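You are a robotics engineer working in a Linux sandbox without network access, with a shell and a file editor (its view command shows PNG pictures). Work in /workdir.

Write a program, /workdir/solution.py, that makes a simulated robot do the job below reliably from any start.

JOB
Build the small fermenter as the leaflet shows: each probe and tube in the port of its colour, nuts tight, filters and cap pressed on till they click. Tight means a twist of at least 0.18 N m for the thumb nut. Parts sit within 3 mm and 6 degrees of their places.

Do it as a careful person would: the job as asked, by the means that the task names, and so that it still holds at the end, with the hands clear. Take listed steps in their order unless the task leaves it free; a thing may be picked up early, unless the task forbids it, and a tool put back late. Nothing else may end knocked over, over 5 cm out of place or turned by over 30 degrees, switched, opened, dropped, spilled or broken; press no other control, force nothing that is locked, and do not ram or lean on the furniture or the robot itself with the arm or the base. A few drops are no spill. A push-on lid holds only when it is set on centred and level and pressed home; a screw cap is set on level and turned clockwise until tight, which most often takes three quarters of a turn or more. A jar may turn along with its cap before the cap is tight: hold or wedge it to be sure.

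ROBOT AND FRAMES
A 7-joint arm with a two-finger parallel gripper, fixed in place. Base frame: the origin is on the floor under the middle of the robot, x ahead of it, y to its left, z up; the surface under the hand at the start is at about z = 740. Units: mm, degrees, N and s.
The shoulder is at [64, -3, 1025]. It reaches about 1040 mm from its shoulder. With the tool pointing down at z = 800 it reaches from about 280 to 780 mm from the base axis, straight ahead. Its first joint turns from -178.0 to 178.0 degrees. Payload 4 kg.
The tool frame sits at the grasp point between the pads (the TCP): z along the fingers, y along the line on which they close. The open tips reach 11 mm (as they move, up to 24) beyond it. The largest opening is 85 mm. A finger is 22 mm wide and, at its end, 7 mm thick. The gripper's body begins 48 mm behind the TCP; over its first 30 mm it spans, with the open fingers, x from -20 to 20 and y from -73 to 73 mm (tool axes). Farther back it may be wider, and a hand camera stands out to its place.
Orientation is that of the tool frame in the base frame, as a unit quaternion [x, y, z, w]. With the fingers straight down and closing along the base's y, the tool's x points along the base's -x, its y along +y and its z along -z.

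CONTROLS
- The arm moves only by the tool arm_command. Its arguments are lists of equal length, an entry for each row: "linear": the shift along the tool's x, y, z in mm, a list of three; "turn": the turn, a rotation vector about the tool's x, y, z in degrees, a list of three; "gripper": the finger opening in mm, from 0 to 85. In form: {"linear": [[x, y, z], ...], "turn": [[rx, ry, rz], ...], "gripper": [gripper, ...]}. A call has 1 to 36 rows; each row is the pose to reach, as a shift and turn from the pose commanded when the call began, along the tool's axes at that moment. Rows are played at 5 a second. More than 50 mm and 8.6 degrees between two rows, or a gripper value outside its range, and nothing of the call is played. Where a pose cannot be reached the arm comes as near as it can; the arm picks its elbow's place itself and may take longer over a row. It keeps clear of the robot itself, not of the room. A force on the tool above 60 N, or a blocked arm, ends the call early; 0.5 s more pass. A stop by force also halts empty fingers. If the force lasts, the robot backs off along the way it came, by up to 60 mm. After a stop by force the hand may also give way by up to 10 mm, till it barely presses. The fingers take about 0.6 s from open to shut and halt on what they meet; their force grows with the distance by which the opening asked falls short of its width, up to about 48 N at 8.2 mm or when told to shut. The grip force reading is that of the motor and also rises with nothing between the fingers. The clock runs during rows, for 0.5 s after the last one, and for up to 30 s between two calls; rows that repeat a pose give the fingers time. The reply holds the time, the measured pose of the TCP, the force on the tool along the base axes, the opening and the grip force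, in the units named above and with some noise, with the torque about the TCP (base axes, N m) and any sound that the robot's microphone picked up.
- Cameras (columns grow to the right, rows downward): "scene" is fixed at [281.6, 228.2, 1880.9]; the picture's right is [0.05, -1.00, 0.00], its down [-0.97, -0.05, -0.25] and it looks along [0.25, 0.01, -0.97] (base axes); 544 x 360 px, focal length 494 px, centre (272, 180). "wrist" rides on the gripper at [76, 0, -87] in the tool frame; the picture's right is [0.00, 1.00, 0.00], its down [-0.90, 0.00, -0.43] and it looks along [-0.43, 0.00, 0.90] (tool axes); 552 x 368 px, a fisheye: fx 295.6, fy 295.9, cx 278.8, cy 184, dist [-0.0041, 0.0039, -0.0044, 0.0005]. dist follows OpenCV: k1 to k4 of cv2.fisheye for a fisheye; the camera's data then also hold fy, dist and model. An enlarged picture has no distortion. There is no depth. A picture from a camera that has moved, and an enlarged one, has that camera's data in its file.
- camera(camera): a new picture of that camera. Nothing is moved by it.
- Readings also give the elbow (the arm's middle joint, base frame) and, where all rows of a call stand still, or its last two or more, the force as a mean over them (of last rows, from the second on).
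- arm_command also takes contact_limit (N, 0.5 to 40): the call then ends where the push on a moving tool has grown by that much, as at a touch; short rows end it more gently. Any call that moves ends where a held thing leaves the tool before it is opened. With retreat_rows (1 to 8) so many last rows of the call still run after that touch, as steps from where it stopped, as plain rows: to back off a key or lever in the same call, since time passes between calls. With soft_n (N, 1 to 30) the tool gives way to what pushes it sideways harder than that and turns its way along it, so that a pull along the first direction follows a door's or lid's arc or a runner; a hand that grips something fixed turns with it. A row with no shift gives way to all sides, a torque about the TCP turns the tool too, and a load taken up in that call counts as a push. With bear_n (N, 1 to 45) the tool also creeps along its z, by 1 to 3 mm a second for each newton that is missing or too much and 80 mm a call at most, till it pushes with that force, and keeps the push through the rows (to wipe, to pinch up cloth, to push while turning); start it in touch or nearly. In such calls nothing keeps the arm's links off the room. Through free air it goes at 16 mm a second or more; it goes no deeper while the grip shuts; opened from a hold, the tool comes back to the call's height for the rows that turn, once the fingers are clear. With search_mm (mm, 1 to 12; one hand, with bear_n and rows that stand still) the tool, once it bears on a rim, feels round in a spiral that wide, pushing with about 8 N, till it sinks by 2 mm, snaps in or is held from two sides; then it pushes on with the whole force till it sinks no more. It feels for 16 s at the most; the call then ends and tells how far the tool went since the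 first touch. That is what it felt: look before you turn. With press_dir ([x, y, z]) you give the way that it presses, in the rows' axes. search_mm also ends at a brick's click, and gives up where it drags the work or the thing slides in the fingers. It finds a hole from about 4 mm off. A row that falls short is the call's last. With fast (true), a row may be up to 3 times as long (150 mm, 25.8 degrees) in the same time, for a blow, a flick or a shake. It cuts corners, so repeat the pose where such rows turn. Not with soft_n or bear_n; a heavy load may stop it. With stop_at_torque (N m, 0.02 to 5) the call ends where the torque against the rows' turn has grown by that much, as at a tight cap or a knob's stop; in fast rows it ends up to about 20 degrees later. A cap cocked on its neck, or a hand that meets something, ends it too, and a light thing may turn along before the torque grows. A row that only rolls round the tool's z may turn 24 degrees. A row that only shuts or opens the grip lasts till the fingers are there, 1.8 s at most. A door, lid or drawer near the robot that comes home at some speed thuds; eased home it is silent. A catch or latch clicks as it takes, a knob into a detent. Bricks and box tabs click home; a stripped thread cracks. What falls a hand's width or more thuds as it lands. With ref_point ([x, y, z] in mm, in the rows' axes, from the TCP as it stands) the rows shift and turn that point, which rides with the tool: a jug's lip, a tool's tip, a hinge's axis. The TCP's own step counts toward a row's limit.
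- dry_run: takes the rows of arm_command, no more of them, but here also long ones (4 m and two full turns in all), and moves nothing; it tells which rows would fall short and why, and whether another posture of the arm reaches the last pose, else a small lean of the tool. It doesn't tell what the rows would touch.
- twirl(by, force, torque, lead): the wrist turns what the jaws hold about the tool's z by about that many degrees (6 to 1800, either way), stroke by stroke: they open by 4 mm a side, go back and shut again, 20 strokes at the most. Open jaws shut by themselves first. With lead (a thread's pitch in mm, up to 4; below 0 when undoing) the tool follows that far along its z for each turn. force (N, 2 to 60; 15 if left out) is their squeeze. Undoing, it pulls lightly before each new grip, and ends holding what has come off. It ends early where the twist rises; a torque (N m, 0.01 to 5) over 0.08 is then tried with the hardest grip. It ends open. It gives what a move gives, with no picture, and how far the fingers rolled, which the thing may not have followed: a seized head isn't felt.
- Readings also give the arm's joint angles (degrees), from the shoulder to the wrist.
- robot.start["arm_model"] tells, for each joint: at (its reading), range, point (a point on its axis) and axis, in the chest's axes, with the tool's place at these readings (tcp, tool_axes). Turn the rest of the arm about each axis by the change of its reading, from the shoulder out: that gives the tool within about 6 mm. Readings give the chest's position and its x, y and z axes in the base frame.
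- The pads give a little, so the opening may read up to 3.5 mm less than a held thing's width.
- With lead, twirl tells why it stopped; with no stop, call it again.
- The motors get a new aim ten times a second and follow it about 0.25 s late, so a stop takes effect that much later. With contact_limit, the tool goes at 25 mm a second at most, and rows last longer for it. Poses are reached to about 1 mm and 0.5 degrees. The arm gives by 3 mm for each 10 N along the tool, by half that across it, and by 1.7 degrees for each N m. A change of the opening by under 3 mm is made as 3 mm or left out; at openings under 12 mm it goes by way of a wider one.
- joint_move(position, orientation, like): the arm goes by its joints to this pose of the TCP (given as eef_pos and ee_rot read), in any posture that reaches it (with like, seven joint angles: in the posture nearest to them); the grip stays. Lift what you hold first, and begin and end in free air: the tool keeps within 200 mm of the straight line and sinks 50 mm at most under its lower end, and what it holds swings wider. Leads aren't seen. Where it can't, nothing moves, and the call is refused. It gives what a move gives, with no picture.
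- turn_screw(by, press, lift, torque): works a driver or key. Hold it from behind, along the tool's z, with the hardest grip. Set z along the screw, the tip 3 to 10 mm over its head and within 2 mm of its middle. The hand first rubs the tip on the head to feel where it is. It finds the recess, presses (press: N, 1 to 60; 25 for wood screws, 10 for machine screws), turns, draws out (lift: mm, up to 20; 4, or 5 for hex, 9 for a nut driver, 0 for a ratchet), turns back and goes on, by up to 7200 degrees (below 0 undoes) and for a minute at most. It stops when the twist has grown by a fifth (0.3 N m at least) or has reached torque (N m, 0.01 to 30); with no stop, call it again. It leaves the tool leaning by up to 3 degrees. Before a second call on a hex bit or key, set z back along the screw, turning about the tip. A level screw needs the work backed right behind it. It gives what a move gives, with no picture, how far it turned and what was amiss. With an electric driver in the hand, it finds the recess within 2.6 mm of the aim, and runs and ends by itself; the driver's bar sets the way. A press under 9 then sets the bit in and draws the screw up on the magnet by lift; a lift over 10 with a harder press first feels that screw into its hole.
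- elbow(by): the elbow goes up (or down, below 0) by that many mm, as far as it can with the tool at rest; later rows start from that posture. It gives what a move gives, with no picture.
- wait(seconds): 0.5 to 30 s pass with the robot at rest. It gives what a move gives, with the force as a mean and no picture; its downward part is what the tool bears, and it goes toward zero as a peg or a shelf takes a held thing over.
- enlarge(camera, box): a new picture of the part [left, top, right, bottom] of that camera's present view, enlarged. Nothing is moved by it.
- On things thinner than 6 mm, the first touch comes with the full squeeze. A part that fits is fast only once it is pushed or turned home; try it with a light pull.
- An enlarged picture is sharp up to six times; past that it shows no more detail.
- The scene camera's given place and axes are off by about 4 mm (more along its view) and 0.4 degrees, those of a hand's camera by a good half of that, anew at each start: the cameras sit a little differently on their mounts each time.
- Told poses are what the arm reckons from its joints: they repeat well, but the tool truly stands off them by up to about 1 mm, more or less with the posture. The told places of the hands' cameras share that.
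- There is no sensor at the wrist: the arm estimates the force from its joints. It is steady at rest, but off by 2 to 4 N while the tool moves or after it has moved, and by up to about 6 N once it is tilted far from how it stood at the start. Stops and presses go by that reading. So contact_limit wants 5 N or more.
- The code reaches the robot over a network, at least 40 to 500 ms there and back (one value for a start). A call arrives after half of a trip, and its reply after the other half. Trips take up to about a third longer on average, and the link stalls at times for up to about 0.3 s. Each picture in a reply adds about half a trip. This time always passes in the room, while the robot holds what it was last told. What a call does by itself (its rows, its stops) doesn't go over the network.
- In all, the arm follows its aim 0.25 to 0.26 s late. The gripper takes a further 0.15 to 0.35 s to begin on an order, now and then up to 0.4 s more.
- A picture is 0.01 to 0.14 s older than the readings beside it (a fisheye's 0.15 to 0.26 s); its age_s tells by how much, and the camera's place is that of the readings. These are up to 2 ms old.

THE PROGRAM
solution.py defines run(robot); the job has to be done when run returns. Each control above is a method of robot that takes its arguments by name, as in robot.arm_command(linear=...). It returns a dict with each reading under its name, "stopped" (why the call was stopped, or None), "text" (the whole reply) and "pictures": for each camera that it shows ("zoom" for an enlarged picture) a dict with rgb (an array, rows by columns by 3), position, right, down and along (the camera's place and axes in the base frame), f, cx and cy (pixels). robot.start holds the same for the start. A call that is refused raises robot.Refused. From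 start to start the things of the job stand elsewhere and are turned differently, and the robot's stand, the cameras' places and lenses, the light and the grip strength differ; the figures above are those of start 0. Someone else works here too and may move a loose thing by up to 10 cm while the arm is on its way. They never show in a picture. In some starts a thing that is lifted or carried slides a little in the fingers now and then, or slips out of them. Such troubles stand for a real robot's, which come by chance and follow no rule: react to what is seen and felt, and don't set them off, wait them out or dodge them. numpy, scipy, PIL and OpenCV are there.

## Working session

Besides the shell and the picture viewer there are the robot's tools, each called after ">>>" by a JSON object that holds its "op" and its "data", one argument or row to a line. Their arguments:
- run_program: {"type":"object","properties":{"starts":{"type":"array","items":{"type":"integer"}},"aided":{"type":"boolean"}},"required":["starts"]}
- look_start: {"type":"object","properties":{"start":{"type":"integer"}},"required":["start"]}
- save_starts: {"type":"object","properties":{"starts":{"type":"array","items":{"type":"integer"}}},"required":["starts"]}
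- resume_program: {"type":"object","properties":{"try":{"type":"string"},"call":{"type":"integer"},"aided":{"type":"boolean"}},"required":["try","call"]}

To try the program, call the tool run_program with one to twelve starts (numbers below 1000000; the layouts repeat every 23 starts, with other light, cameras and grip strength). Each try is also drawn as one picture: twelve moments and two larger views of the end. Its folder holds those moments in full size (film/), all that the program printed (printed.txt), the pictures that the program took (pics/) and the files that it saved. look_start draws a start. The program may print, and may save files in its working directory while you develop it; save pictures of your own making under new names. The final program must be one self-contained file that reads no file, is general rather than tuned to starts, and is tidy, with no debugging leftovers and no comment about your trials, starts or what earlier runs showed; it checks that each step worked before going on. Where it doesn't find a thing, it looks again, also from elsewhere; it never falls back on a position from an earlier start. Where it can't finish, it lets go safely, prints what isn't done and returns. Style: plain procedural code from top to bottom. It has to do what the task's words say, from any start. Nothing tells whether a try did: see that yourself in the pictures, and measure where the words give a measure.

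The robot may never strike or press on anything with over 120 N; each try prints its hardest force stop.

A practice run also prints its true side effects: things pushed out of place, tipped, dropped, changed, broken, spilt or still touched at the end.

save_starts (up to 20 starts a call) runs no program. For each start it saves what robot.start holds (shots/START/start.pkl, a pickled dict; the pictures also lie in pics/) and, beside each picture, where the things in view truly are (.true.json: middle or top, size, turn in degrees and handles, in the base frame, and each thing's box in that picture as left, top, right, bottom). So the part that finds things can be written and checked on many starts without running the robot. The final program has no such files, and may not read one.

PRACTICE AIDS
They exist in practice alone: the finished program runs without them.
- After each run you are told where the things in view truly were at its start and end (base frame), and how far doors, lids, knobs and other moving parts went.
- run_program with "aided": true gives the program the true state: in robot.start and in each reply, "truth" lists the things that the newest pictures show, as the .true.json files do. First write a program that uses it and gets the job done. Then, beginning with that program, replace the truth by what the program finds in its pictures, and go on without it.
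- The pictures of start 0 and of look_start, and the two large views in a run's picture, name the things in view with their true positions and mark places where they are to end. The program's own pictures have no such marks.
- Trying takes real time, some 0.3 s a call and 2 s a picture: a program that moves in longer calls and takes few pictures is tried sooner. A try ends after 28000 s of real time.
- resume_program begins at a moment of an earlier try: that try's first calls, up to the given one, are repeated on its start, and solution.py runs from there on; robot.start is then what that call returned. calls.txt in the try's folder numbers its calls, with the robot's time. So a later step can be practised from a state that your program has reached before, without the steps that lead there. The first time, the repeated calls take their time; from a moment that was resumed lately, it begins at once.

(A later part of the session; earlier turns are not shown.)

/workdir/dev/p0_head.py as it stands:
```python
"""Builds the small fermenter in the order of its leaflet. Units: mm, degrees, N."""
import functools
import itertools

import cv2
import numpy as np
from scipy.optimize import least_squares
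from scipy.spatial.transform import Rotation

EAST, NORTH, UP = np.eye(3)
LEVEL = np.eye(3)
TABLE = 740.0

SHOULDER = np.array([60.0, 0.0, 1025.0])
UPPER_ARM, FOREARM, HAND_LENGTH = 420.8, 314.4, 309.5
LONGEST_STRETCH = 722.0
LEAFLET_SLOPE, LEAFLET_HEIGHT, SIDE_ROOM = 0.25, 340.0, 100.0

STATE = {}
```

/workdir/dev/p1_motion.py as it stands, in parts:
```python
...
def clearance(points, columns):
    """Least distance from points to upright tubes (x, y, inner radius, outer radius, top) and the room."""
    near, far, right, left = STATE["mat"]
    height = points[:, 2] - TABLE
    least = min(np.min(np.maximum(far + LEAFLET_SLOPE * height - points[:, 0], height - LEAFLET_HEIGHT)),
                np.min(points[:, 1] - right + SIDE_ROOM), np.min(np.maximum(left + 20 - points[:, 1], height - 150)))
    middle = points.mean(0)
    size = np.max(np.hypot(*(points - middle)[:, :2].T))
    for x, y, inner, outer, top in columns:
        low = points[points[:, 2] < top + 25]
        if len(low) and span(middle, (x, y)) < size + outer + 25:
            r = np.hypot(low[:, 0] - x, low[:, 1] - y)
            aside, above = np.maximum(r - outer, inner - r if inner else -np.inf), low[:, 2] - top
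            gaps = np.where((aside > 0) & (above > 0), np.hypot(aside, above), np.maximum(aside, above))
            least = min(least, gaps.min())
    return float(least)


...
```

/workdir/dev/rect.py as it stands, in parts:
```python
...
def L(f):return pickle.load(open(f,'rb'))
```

View /workdir/v/a.png

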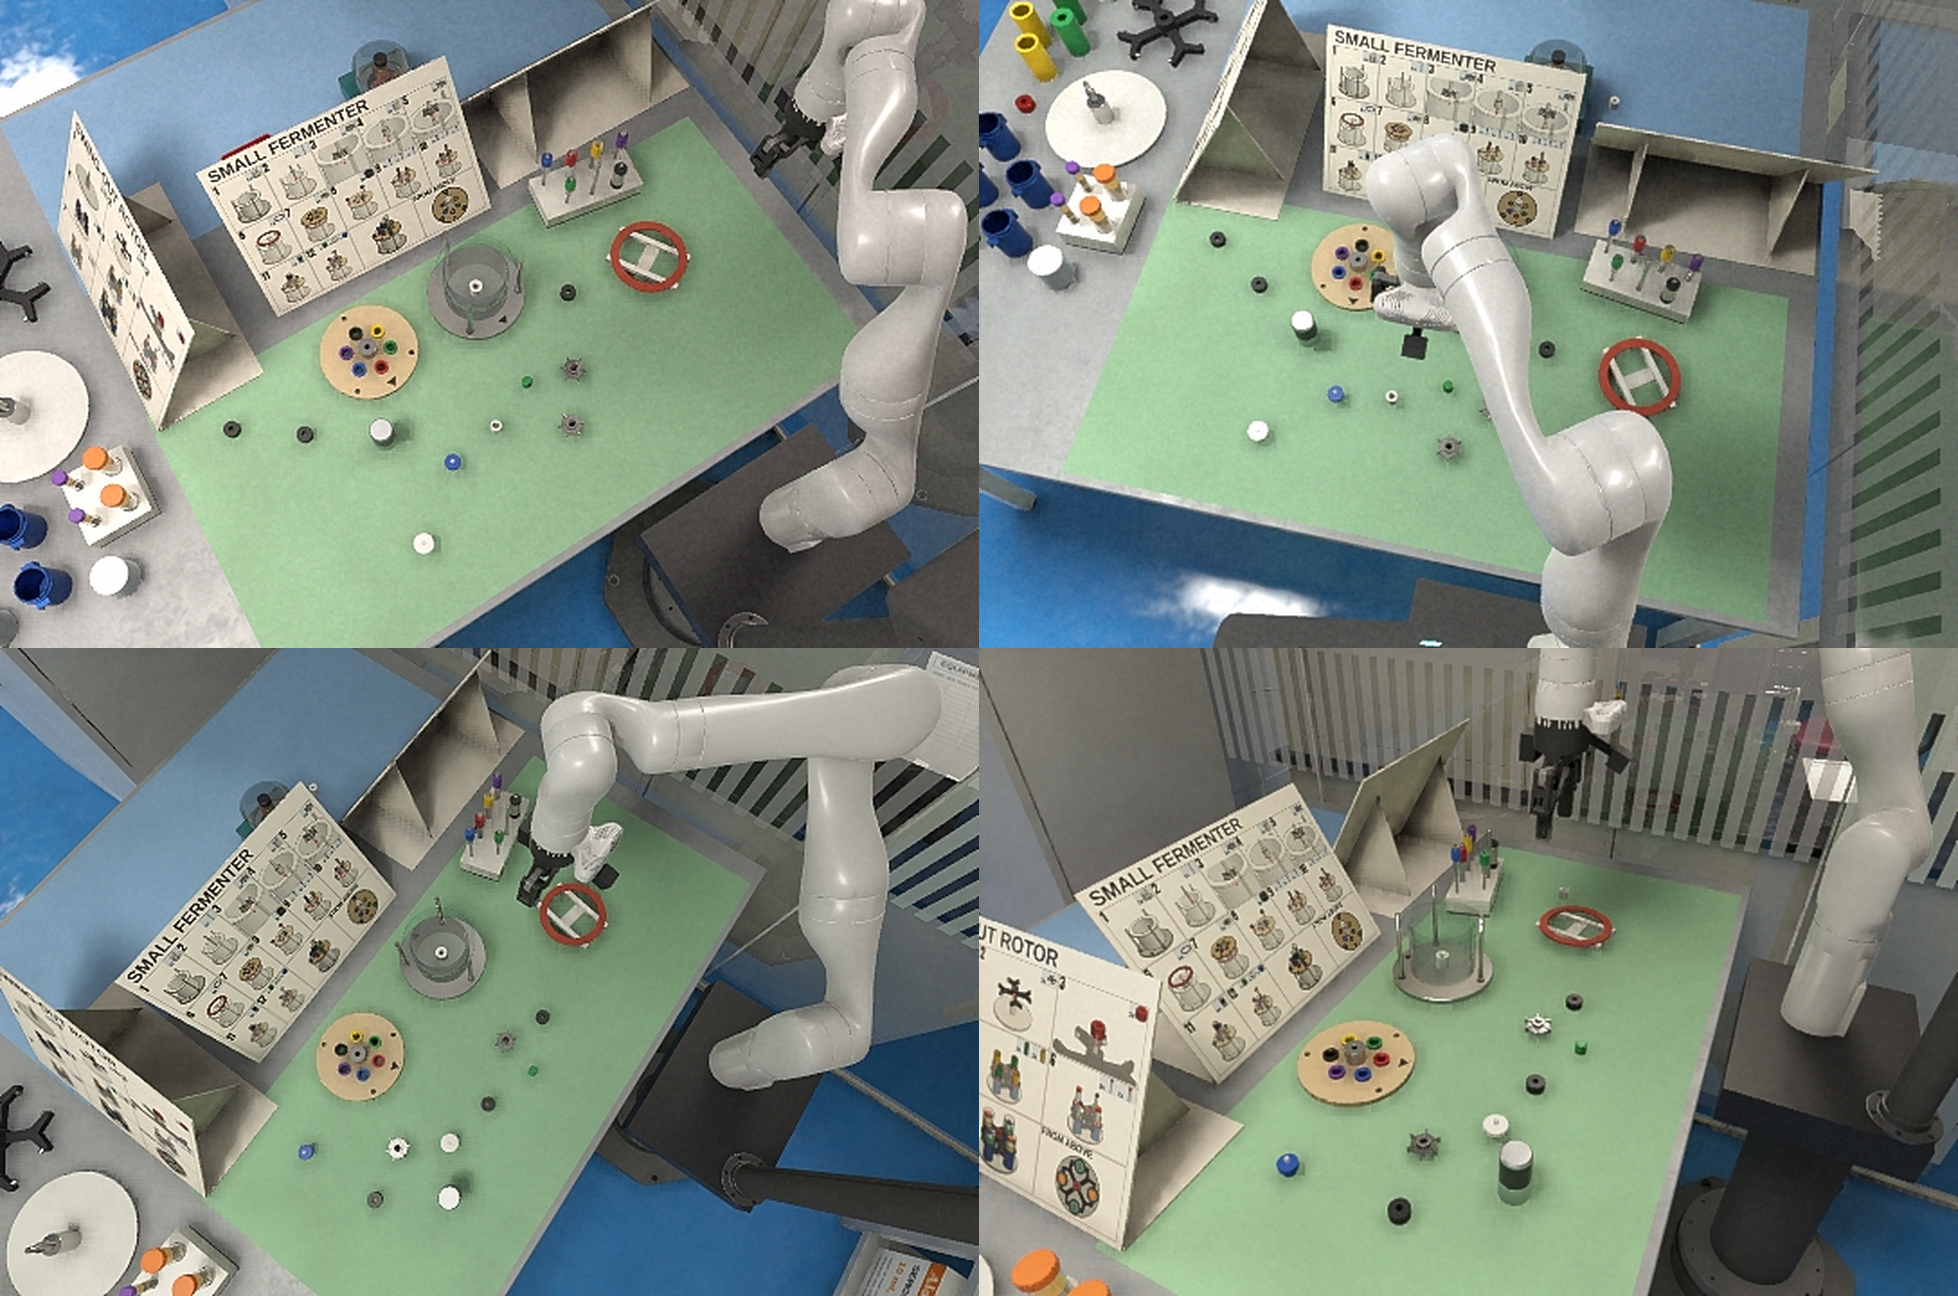

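```bash
cd /workdir; cat > dev/m6.py <<'E'
from fit0 import *
def ray(s,u,v,ox,oy):
    c=L(f'shots/{s}/start.pkl')['pictures']['scene'];u=(u-ox)/1.8;v=(v-oy)/1.8
    d=c['along']+c['right']*(u-c['cx'])/c['f']+c['down']*(v-c['cy'])/c['f'];return c['position'],d/np.linalg.norm(d)
def tri(*R):
    A=sum(np.eye(3)-np.outer(d,d) for p,d in R);b=sum((np.eye(3)-np.outer(d,d))@p for p,d in R);return np.linalg.solve(A,b).round()
for n,a,b in[('leaf TL',(197,171),(1329,25)),('leaf TR',(445,57),(1587,72)),('leaf BL',(279,316),(1323,191)),('leaf BR',(494,206),(1557,238)),('nb top',(75,113),(1255,-5)),('nb top near',(195,330),(1232,25)),('nb foot',(160,429),(1176,201)),('nb base',(263,371),(1278,219)),('back TL',(462,101),(1598,124)),('back TR',(690,-18),(1877,170)),('back base R',(689,73),(1815,273)),('mat far right',(689,117),(1788,298))]:
    print(n,tri(ray(5,*a,0,0),ray(28,*b,979,0)))
for n,a,b in[('leaf TL',(114,990),(1074,893)),('leaf TR',(303,782),(1293,785)),('leaf BR',(397,900),(1381,935)),('nb top near',(198,1090),(1163,977)),('nb foot',(206,1196),(1123,1247)),('nb base',(277,1106),(1243,1125)),('back TL',(343,822),(1360,785)),('back TR',(488,650),(1468,719)),('mat far right',(534,757),(1490,852))]:
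    print(n,tri(ray(3,*a,0,648),ray(26,*b,979,648)))
E
python3 dev/m6.py
```

```text
leaf TL [ 937.  539. 1020.]
leaf TR [ 919.  125. 1026.]
leaf BL [785. 545. 765.]
leaf BR [777. 122. 759.]
nb top [ 975.  644. 1106.]
nb top near [ 647.  587. 1263.]
nb foot [717. 801. 751.]
nb base [719. 613. 749.]
back TL [928.  94. 884.]
back TR [ 895. -348.  937.]
back base R [ 806. -324.  772.]
mat far right [ 742. -279.  765.]
leaf TL [ 933.  512. 1010.]
leaf TR [947.  82. 996.]
leaf BR [789.  94. 744.]
nb top near [754. 556. 972.]
nb foot [721. 732. 735.]
nb base [721. 543. 734.]
back TL [ 807.  109. 1033.]
back TR [ 815. -289. 1033.]
mat far right [ 772. -371.  707.]
```

```bash
cd /workdir; python3 - <<'E'
s=open('dev/p1_motion.py').read()
a=s.index('    height = points[:, 2] - TABLE\n');b=s.index('    middle = points.mean(0)')
s=s[:a]+'''    x, y, height = (points - TABLE * UP).T
    leaflet = far + 5 + 0.5 * height - x
    behind_rack = np.maximum(far + 40 - x, y - (left - 690))
    corner = np.maximum(far - 38 - x, left - 215 - y)
    stands = np.maximum(np.minimum(leaflet, np.minimum(behind_rack, corner)), height - STAND_HEIGHT)
    least = min(stands.min(), np.min(y - right + SIDE_ROOM), np.min(np.maximum(left + 20 - y, height - 150)))
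'''+s[b:]
open('dev/p1_motion.py','w').write(s)
s=open('dev/p0_head.py').read()
s=s.replace('LEAFLET_SLOPE, LEAFLET_HEIGHT, SIDE_ROOM = 0.25, 340.0, 100.0','STAND_HEIGHT, SIDE_ROOM = 310.0, 100.0')
open('dev/p0_head.py','w').write(s)
E
cat dev/p0_head.py dev/p1_motion.py dev/p2_edges.py dev/e5.py > solution.py
```

```text
(no output)
```

>>> {"op": "run_program", "data": {
  "starts": [6],
  "aided": true
}}

```text
start 6: the program ran to its end; ended at 33 s after 27 calls; force stops 0; side effects: none; picture: runs/009_start6/film.png
truly, at the start (base frame, mm): fermenter vessel middle [620.0, 212.0, 808.0], turned -4.0 degrees; stirrer shaft middle [704.0, -118.0, 812.0], turned -91.0 degrees; impeller middle [467.0, 486.0, 749.0], turned -1.0 degrees; impeller middle [706.0, 39.0, 749.0], turned -72.0 degrees; spacer sleeve middle [791.0, 40.0, 750.0], turned -58.0 degrees; gasket ring middle [573.0, -58.0, 754.0], turned -105.0 degrees; head plate middle [704.0, 407.0, 756.0], turned -86.0 degrees; air sparger middle [755.0, -48.0, 811.0], turned -91.0 degrees; harvest tube middle [705.0, -70.0, 803.0], turned -91.0 degrees; acidity probe middle [753.0, -95.0, 801.0], turned -91.0 degrees; oxygen probe middle [752.0, -143.0, 801.0], turned -91.0 degrees; temperature probe middle [751.0, -191.0, 801.0], turned -91.0 degrees; exhaust condenser middle [703.0, -166.0, 793.0], turned -91.0 degrees; stirrer motor middle [658.0, 599.0, 776.0], turned 86.0 degrees; thumb nut middle [747.0, 230.0, 747.0], turned -40.0 degrees; thumb nut middle [378.0, 171.0, 747.0], turned -75.0 degrees
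truly, at the end (base frame, mm): fermenter vessel middle [620.0, 212.0, 808.0], turned -4.0 degrees; stirrer shaft middle [704.0, -118.0, 812.0], turned -91.0 degrees; impeller middle [467.0, 486.0, 749.0], turned -1.0 degrees; impeller middle [706.0, 39.0, 749.0], turned -72.0 degrees; spacer sleeve middle [791.0, 40.0, 750.0], turned -58.0 degrees; gasket ring middle [573.0, -58.0, 754.0], turned -105.0 degrees; head plate middle [704.0, 407.0, 756.0], turned -86.0 degrees; air sparger middle [755.0, -48.0, 811.0], turned -91.0 degrees; harvest tube middle [705.0, -70.0, 803.0], turned -91.0 degrees; acidity probe middle [753.0, -95.0, 801.0], turned -91.0 degrees; oxygen probe middle [752.0, -143.0, 801.0], turned -91.0 degrees; temperature probe middle [751.0, -191.0, 801.0], turned -91.0 degrees; exhaust condenser middle [703.0, -166.0, 793.0], turned -91.0 degrees; stirrer motor middle [658.0, 599.0, 776.0], turned 86.0 degrees; thumb nut middle [747.0, 230.0, 747.0], turned -40.0 degrees; thumb nut middle [378.0, 171.0, 747.0], turned -75.0 degrees
(np.float64(252.0), np.float64(684.0), np.float64(-296.0), np.float64(596.0))
[ 358.5 -140.1 1044.8] [-23.2, -7.4, 1.8, 115.9, 0.5, 55.4, -0.6] [-25.  -7.   0. 116.   0.  55.  -0.]
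[ 353.5   40.  1044.8] [7.2, -12.2, -0.2, 119.6, -0.1, 56.6, 0.2] [  8. -12.   0. 120.   0.  57.  -0.]
[ 362.9  225.1 1044.9] [31.0, -0.4, -5.3, 109.5, 0.0, 55.1, 0.2] [ 37.  -1.   0. 110.   0.  55.  -0.]
[ 372.8  422.3 1044.7] [52.1, 18.8, -1.6, 86.2, 0.5, 58.8, -0.2] [53. 19.  0. 86.  0. 59. -0.]
[ 528.2  428.9 1044.9] [42.2, 34.4, -0.2, 60.9, 0.0, 68.9, 0.3] [42. 34.  0. 61.  0. 68. -0.]
[ 520.3  232.  1044.9] [27.6, 17.6, 1.3, 87.8, -0.4, 58.7, 0.4] [27. 18.  0. 88.  0. 59. -0.]
[ 515.7   42.  1044.5] [5.2, 9.9, 0.1, 98.1, 0.0, 55.8, 0.3] [ 5. 10.  0. 98.  0. 56. -0.]
[ 518.6 -145.9 1044.4] [-16.9, 13.0, 1.0, 94.1, -0.2, 56.8, 0.1] [-18.  13.   0.  94.   0.  57.  -0.]
24.943174600601196
```

```bash
cd /workdir && ls -la . dev runs
```

```text
.:
total 68
drwxr-xr-x  8 agent agent  4096 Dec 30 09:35 .
drwxr-xr-x 22 root  root   4096 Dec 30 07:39 ..
drwxr-xr-x  2 agent agent  4096 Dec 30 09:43 dev
-rw-r--r--  1 agent agent   684 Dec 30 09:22 mont.py
drwxr-xr-x  2 agent agent  4096 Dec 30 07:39 pics
drwxr-xr-x  9 agent agent  4096 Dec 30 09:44 runs
drwxr-xr-x 42 agent agent  4096 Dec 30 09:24 shots
-rw-r--r--  1 agent agent 21948 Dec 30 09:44 solution.py
drwxr-xr-x  3 agent agent  4096 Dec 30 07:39 start0
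-rw-r--r--  1 agent agent   987 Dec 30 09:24 stats.py
drwxr-xr-x  2 agent agent  4096 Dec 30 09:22 v

dev:
total 104
drwxr-xr-x 2 agent agent  4096 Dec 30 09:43 .
drwxr-xr-x 8 agent agent  4096 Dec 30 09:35 ..
-rw-r--r-- 1 agent agent  1471 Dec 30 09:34 cal0.py
-rw-r--r-- 1 agent agent  1008 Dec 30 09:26 e1.py
-rw-r--r-- 1 agent agent  1993 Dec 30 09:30 e2.py
-rw-r--r-- 1 agent agent   838 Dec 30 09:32 e3.py
-rw-r--r-- 1 agent agent  1230 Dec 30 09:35 e4.py
-rw-r--r-- 1 agent agent  1423 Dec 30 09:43 e5.py
-rw-r--r-- 1 agent agent  1320 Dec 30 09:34 fit0.py
-rw-r--r-- 1 agent agent   543 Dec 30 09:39 hd.py
-rw-r--r-- 1 agent agent  2910 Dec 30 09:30 lib0.py
-rw-r--r-- 1 agent agent  1027 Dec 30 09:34 m1.py
-rw-r--r-- 1 agent agent   532 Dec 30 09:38 m2.py
-rw-r--r-- 1 agent agent  2154 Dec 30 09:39 m3.py
-rw-r--r-- 1 agent agent  3776 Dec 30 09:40 m4.py
-rw-r--r-- 1 agent agent   144 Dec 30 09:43 m5.py
-rw-r--r-- 1 agent agent  1228 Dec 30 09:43 m6.py
-rw-r--r-- 1 agent agent   470 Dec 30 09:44 p0_head.py
-rw-r--r-- 1 agent agent 11608 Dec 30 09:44 p1_motion.py
-rw-r--r-- 1 agent agent  8447 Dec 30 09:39 p2_edges.py
-rw-r--r-- 1 agent agent   810 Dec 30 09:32 pk.py
-rw-r--r-- 1 agent agent  1323 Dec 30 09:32 rect.py

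runs:
total 36
drwxr-xr-x 9 agent agent 4096 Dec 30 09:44 .
drwxr-xr-x 8 agent agent 4096 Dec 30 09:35 ..
drwxr-xr-x 3 agent agent 4096 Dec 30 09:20 002_start1
drwxr-xr-x 4 agent agent 4096 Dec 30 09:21 003_start0
drwxr-xr-x 4 agent agent 4096 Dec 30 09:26 005_start0
drwxr-xr-x 4 agent agent 4096 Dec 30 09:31 006_start0
drwxr-xr-x 4 agent agent 4096 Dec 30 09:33 007_start0
drwxr-xr-x 4 agent agent 4096 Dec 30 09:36 008_start0
drwxr-xr-x 4 agent agent 4096 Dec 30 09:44 009_start6
```

```bash
cd /workdir && cat dev/p0_head.py dev/p1_motion.py
```

```text
"""Builds the small fermenter in the order of its leaflet. Units: mm, degrees, N."""
import functools
import itertools

import cv2
import numpy as np
from scipy.optimize import least_squares
from scipy.spatial.transform import Rotation

EAST, NORTH, UP = np.eye(3)
LEVEL = np.eye(3)
TABLE = 740.0

SHOULDER = np.array([60.0, 0.0, 1025.0])
UPPER_ARM, FOREARM, HAND_LENGTH = 420.8, 314.4, 309.5
LONGEST_STRETCH = 722.0
STAND_HEIGHT, SIDE_ROOM = 310.0, 100.0

STATE = {}


# ---------------------------------------------------------------- geometry of the arm and the hand

def unit(vectors):
    vectors = np.asarray(vectors, float)
    return vectors / np.maximum(np.linalg.norm(vectors, axis=-1, keepdims=True), 1e-9)


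def spin(degrees):
    return Rotation.from_euler("z", degrees, degrees=True).as_matrix()


def polar(radius, degrees, z=0.0):
    return np.array([radius * np.cos(np.radians(degrees)), radius * np.sin(np.radians(degrees)), z])


def bearing(vector):
    return float(np.degrees(np.arctan2(vector[1], vector[0])))


def wrap(degrees):
    return (degrees + 180.0) % 360.0 - 180.0


def span(a, b):
    """Distance between two places as seen from above."""
    return float(np.hypot(a[0] - b[0], a[1] - b[1]))


def hand_frame(heading, lean):
    """Fingers down, leaning toward the heading; the camera is on that side too."""
    return spin(heading) @ Rotation.from_euler("y", -lean, degrees=True).as_matrix() @ np.diag([1.0, -1.0, -1.0])


def stretch(position, frame):
    return float(np.linalg.norm(position - HAND_LENGTH * frame[:, 2] - SHOULDER))


def posture(position, frame):
    """Joint angles for a pose, with the elbow straight up."""
    wrist = position - HAND_LENGTH * frame[:, 2] - SHOULDER
    reach = np.linalg.norm(wrist)
    elbow = np.arccos(np.clip((reach ** 2 - UPPER_ARM ** 2 - FOREARM ** 2) / (2 * UPPER_ARM * FOREARM), -1, 1))
    shoulder = np.arccos(wrist[2] / reach) - np.arctan2(FOREARM * np.sin(elbow), UPPER_ARM + FOREARM * np.cos(elbow))
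    forearm = spin(bearing(wrist)) @ Rotation.from_euler("y", shoulder + elbow).as_matrix()
    m = forearm.T @ frame @ spin(180)
    return np.degrees([np.radians(bearing(wrist)), shoulder, 0.0, elbow, -np.arctan2(m[1, 2], m[0, 2]),
                       np.arccos(np.clip(m[2, 2], -1, 1)), -np.arctan2(m[2, 1], -m[2, 0])])


def awkwardness(position, frame):
    """Zero for an easy pose, growing toward the limits of the arm and infinite beyond them."""
    reach, joints = stretch(position, frame), posture(position, frame)
    if not 260 < reach < LONGEST_STRETCH or abs(joints[4]) > 100 or joints[5] > 112 or abs(joints[6]) > 165:
        return np.inf
    return (max(0.0, reach - 680) / 15) ** 2 + (max(0.0, 30 - joints[5]) / 8) ** 2 \
        + (joints[4] / 50) ** 2 + (joints[6] / 130) ** 2


def tip_depth(opening):
    """How far the finger tips stand beyond the TCP."""
    return float(np.sqrt(57.5 ** 2 - (opening / 2 - 5.7) ** 2) - 33.0)


def block(x, y, z, step):
    """Points on the faces of a box."""
    axes = [np.linspace(a, b, int(abs(b - a) / step) + 2) for a, b in (x, y, z)]
    points = np.stack(np.meshgrid(*axes), -1).reshape(-1, 3)
    return points[sum((points[:, i] == axes[i][0]) | (points[:, i] == axes[i][-1]) for i in range(3)) > 0]


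@functools.lru_cache(maxsize=None)
def hand_points(opening):
    """Points on the skin of the hand, in the tool frame."""
    tip, half = tip_depth(opening), opening / 2
    side = [block((-11, 11), (half, half + 7), (tip - 7, tip), 3.5),
            block((-11, 11), (half, half + 13.5), (tip - 38, tip - 7), 4.5),
            block((-14, 14), (half, half + 31), (tip - 56, tip - 43), 6),
            block((-14, 14), (half, half + 15), (tip - 43, tip - 38), 6)]
    for share in np.linspace(0.2, 1, 5):
        y, z = (half + 7) * (1 - share) + 13 * share, (tip - 44) * (1 - share) - 77 * share
        side.append(block((-19.5, 19.5), (y - 6.5, y + 6.5), (z - 3, z + 3), 6.5))
        y, z = (half + 25) * (1 - share) + 61 * share, (tip - 50) * (1 - share) - 68 * share
        side.append(block((-14, 14), (y - 7, y + 7), (z - 4, z + 4), 7))
    side = np.vstack(side)
    return np.vstack([side, side * [1, -1, 1], block((-20, 20), (-20, 20), (-60, -48), 5),
                      block((-20, 20), (-43, 43), (-95, -60), 10), block((-56, 38), (-38, 38), (-135, -80), 14),
                      block((62, 99), (-15, 15), (-118, -77), 10), block((-48, 76), (-50, 50), (-350, -135), 30)])


def clearance(points, columns):
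    """Least distance from points to upright tubes (x, y, inner radius, outer radius, top) and the room."""
    near, far, right, left = STATE["mat"]
    x, y, height = (points - TABLE * UP).T
    leaflet = far + 5 + 0.5 * height - x
    behind_rack = np.maximum(far + 40 - x, y - (left - 690))
    corner = np.maximum(far - 38 - x, left - 215 - y)
    stands = np.maximum(np.minimum(leaflet, np.minimum(behind_rack, corner)), height - STAND_HEIGHT)
    least = min(stands.min(), np.min(y - right + SIDE_ROOM), np.min(np.maximum(left + 20 - y, height - 150)))
    middle = points.mean(0)
    size = np.max(np.hypot(*(points - middle)[:, :2].T))
    for x, y, inner, outer, top in columns:
        low = points[points[:, 2] < top + 25]
        if len(low) and span(middle, (x, y)) < size + outer + 25:
            r = np.hypot(low[:, 0] - x, low[:, 1] - y)
            aside, above = np.maximum(r - outer, inner - r if inner else -np.inf), low[:, 2] - top
            gaps = np.where((aside > 0) & (above > 0), np.hypot(aside, above), np.maximum(aside, above))
            least = min(least, gaps.min())
    return float(least)


def hand_clearance(position, frame, opening, columns):
    return clearance(position + hand_points(round(opening)) @ frame.T, columns)


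# ---------------------------------------------------------------- moving

def note(reply):
    """Keep the readings of a reply."""
    STATE["reading"] = reply
    STATE["position"] = np.array(reply["eef_pos"], float)
    STATE["frame"] = Rotation.from_quat(reply["ee_rot"]).as_matrix()
    return reply


def adopt_reading():
    """After a call that chose its own end, the pose that was read stands in for the commanded one."""
    STATE["aim"], STATE["aim_frame"] = STATE["position"].copy(), STATE["frame"].copy()


def move(position=None, frame=None, opening=None, step=30.0, rest=0, **options):
    """Go straight to a pose, in rows of at most step mm, and stay for some rows more."""
    position = STATE["aim"] if position is None else np.array(position, float)
    frame = STATE["aim_frame"] if frame is None else frame
    STATE["opening"] = STATE["opening"] if opening is None else float(np.clip(opening, 0, 85))
    shift = STATE["aim_frame"].T @ (position - STATE["aim"])
    turn = Rotation.from_matrix(STATE["aim_frame"].T @ frame).as_rotvec(degrees=True)
    count = int(np.clip(np.ceil(max(np.linalg.norm(shift) / step, np.linalg.norm(turn) / 6.0)), 1, 36 - rest))
    shares = np.concatenate([np.arange(1, count + 1) / count, np.ones(rest)])[:, None]
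    reply = note(STATE["robot"].arm_command(linear=(shares * shift).tolist(), turn=(shares * turn).tolist(),
                                            gripper=[STATE["opening"]] * len(shares), **options))
    STATE["aim"], STATE["aim_frame"] = position, frame
    if reply["stopped"] or "bear_n" in options or "soft_n" in options:
        adopt_reading()
    return reply


def swing(position, frame):
    """Go to a pose in free air by the joints, with the elbow up; by a straight move if that is refused."""
    try:
        reply = note(STATE["robot"].joint_move(position=position.tolist(), like=posture(position, frame).tolist(),
                                               orientation=Rotation.from_matrix(frame).as_quat().tolist()))
    except STATE["robot"].Refused:
        return move(position, frame, step=40.0)
    STATE["aim"], STATE["aim_frame"] = position, frame
    if reply["stopped"]:
        adopt_reading()
    return reply


def gate(position, frame, height):
    """The place at travelling height over a position, drawn toward the robot as far as reach demands."""
    place = np.array([position[0], position[1], max(height, position[2])])
    inward = -unit((place - HAND_LENGTH * frame[:, 2] - SHOULDER) * [1, 1, 0])
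    for _ in range(60):
        if stretch(place, frame) > max(700.0, min(stretch(position, frame), LONGEST_STRETCH)):
            place = place + 5 * inward
    return place


def travel(position, frame, hanging=0.0):
    """Rise over everything on the mat, swing across and come down to a pose; hanging is how far a load hangs down."""
    position = np.array(position, float)
    height = max([TABLE + 140] + [column[4] for column in obstacles()]) + 45 + max(hanging, 30.0)
    start, end = gate(STATE["aim"], STATE["aim_frame"], height), gate(position, frame, height)
    if np.linalg.norm(start - STATE["aim"]) > 3:
        move(start, step=40.0)
    swing(end, frame)
    if np.linalg.norm(end - position) > 0.01:
        move(position, step=35.0, rest=1)
    if np.linalg.norm(STATE["position"] - position) > 6:
        raise RuntimeError("the arm did not get where it was sent")


# ---------------------------------------------------------------- taking pictures

def corrected(pic, correction):
    """A wrist picture with its camera moved by a shift and a turn, given along the camera's own axes."""
    axes = np.array(pic["told"][1:]).T
    turned = axes @ Rotation.from_rotvec(correction[3:6], degrees=True).as_matrix()
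    return dict(pic, position=pic["told"][0] + axes @ correction[:3],
                right=turned[:, 0], down=turned[:, 1], along=turned[:, 2])


def snap(point, radius):
    """An enlarged wrist picture of the ball of that radius round a point."""
    lens = STATE["robot"].start["pictures"]["wrist"]
    height, width = lens["rgb"].shape[:2]
    ray = STATE["camera_axes"].T @ (STATE["frame"].T @ (point - STATE["position"]) - STATE["camera_place"])
    angle = np.arctan2(np.hypot(ray[0], ray[1]), ray[2])
    middle = np.array([lens["cx"], lens["cy"]]) + lens["f"] * angle * unit(ray[:2])
    half = np.clip(lens["f"] * np.arcsin(min(0.9, radius / np.linalg.norm(ray))), width / 12, height / 2)
    middle = np.clip(middle, half, [width - half, height - half])
    box = [int(round(v)) for v in (*(middle - half), *(middle + half))]
    pic = dict(STATE["robot"].enlarge(camera="wrist", box=box)["pictures"]["zoom"])
    pic["told"] = [np.array(pic[key], float) for key in ("position", "right", "down", "along")]
    return corrected(pic, STATE["correction"])


def view_pose(point, distance, swivel=0.0):
    """A pose from which the wrist camera sees a point as nearly from above as the arm allows."""
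    best = (np.inf, None, None)
    outward = bearing(point - SHOULDER)
    for slant, ahead in itertools.product(range(-15, 50, 5), (8, 16, 0)):
        eye = point + distance * (UP * np.cos(np.radians(slant)) - polar(np.sin(np.radians(slant)), outward))
        for lean in range(0, 50, 4):
            frame = hand_frame(outward + swivel, lean)
            ray = STATE["camera_axes"].T @ frame.T @ unit(point - eye)
            above = np.degrees(np.arctan2(-ray[1], ray[2]))
            position = eye - frame @ STATE["camera_place"]
            if abs(above - ahead) <= 2 and abs(ray[0]) < 0.55:
                cost = awkwardness(position, frame) + (slant / 12) ** 2 + ((above - 10) / 12) ** 2
                if cost < best[0] and hand_clearance(position, frame, 85, obstacles()) > 20:
                    best = (cost, position, frame)
    return best[1:]


def look_from_above(point, distance, radius, swivel=0.0):
    """Bring the empty, open hand over a point and take a picture; None if there is no such view."""
    point = np.array(point, float)
    for farther in (1.0, 1.2, 1.5):
        position, frame = view_pose(point, distance * farther, swivel)
        if position is not None:
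            travel(position, frame)
            move(opening=85, rest=1 if STATE["opening"] > 80 else 4)
            return snap(point, radius)
    return None
```

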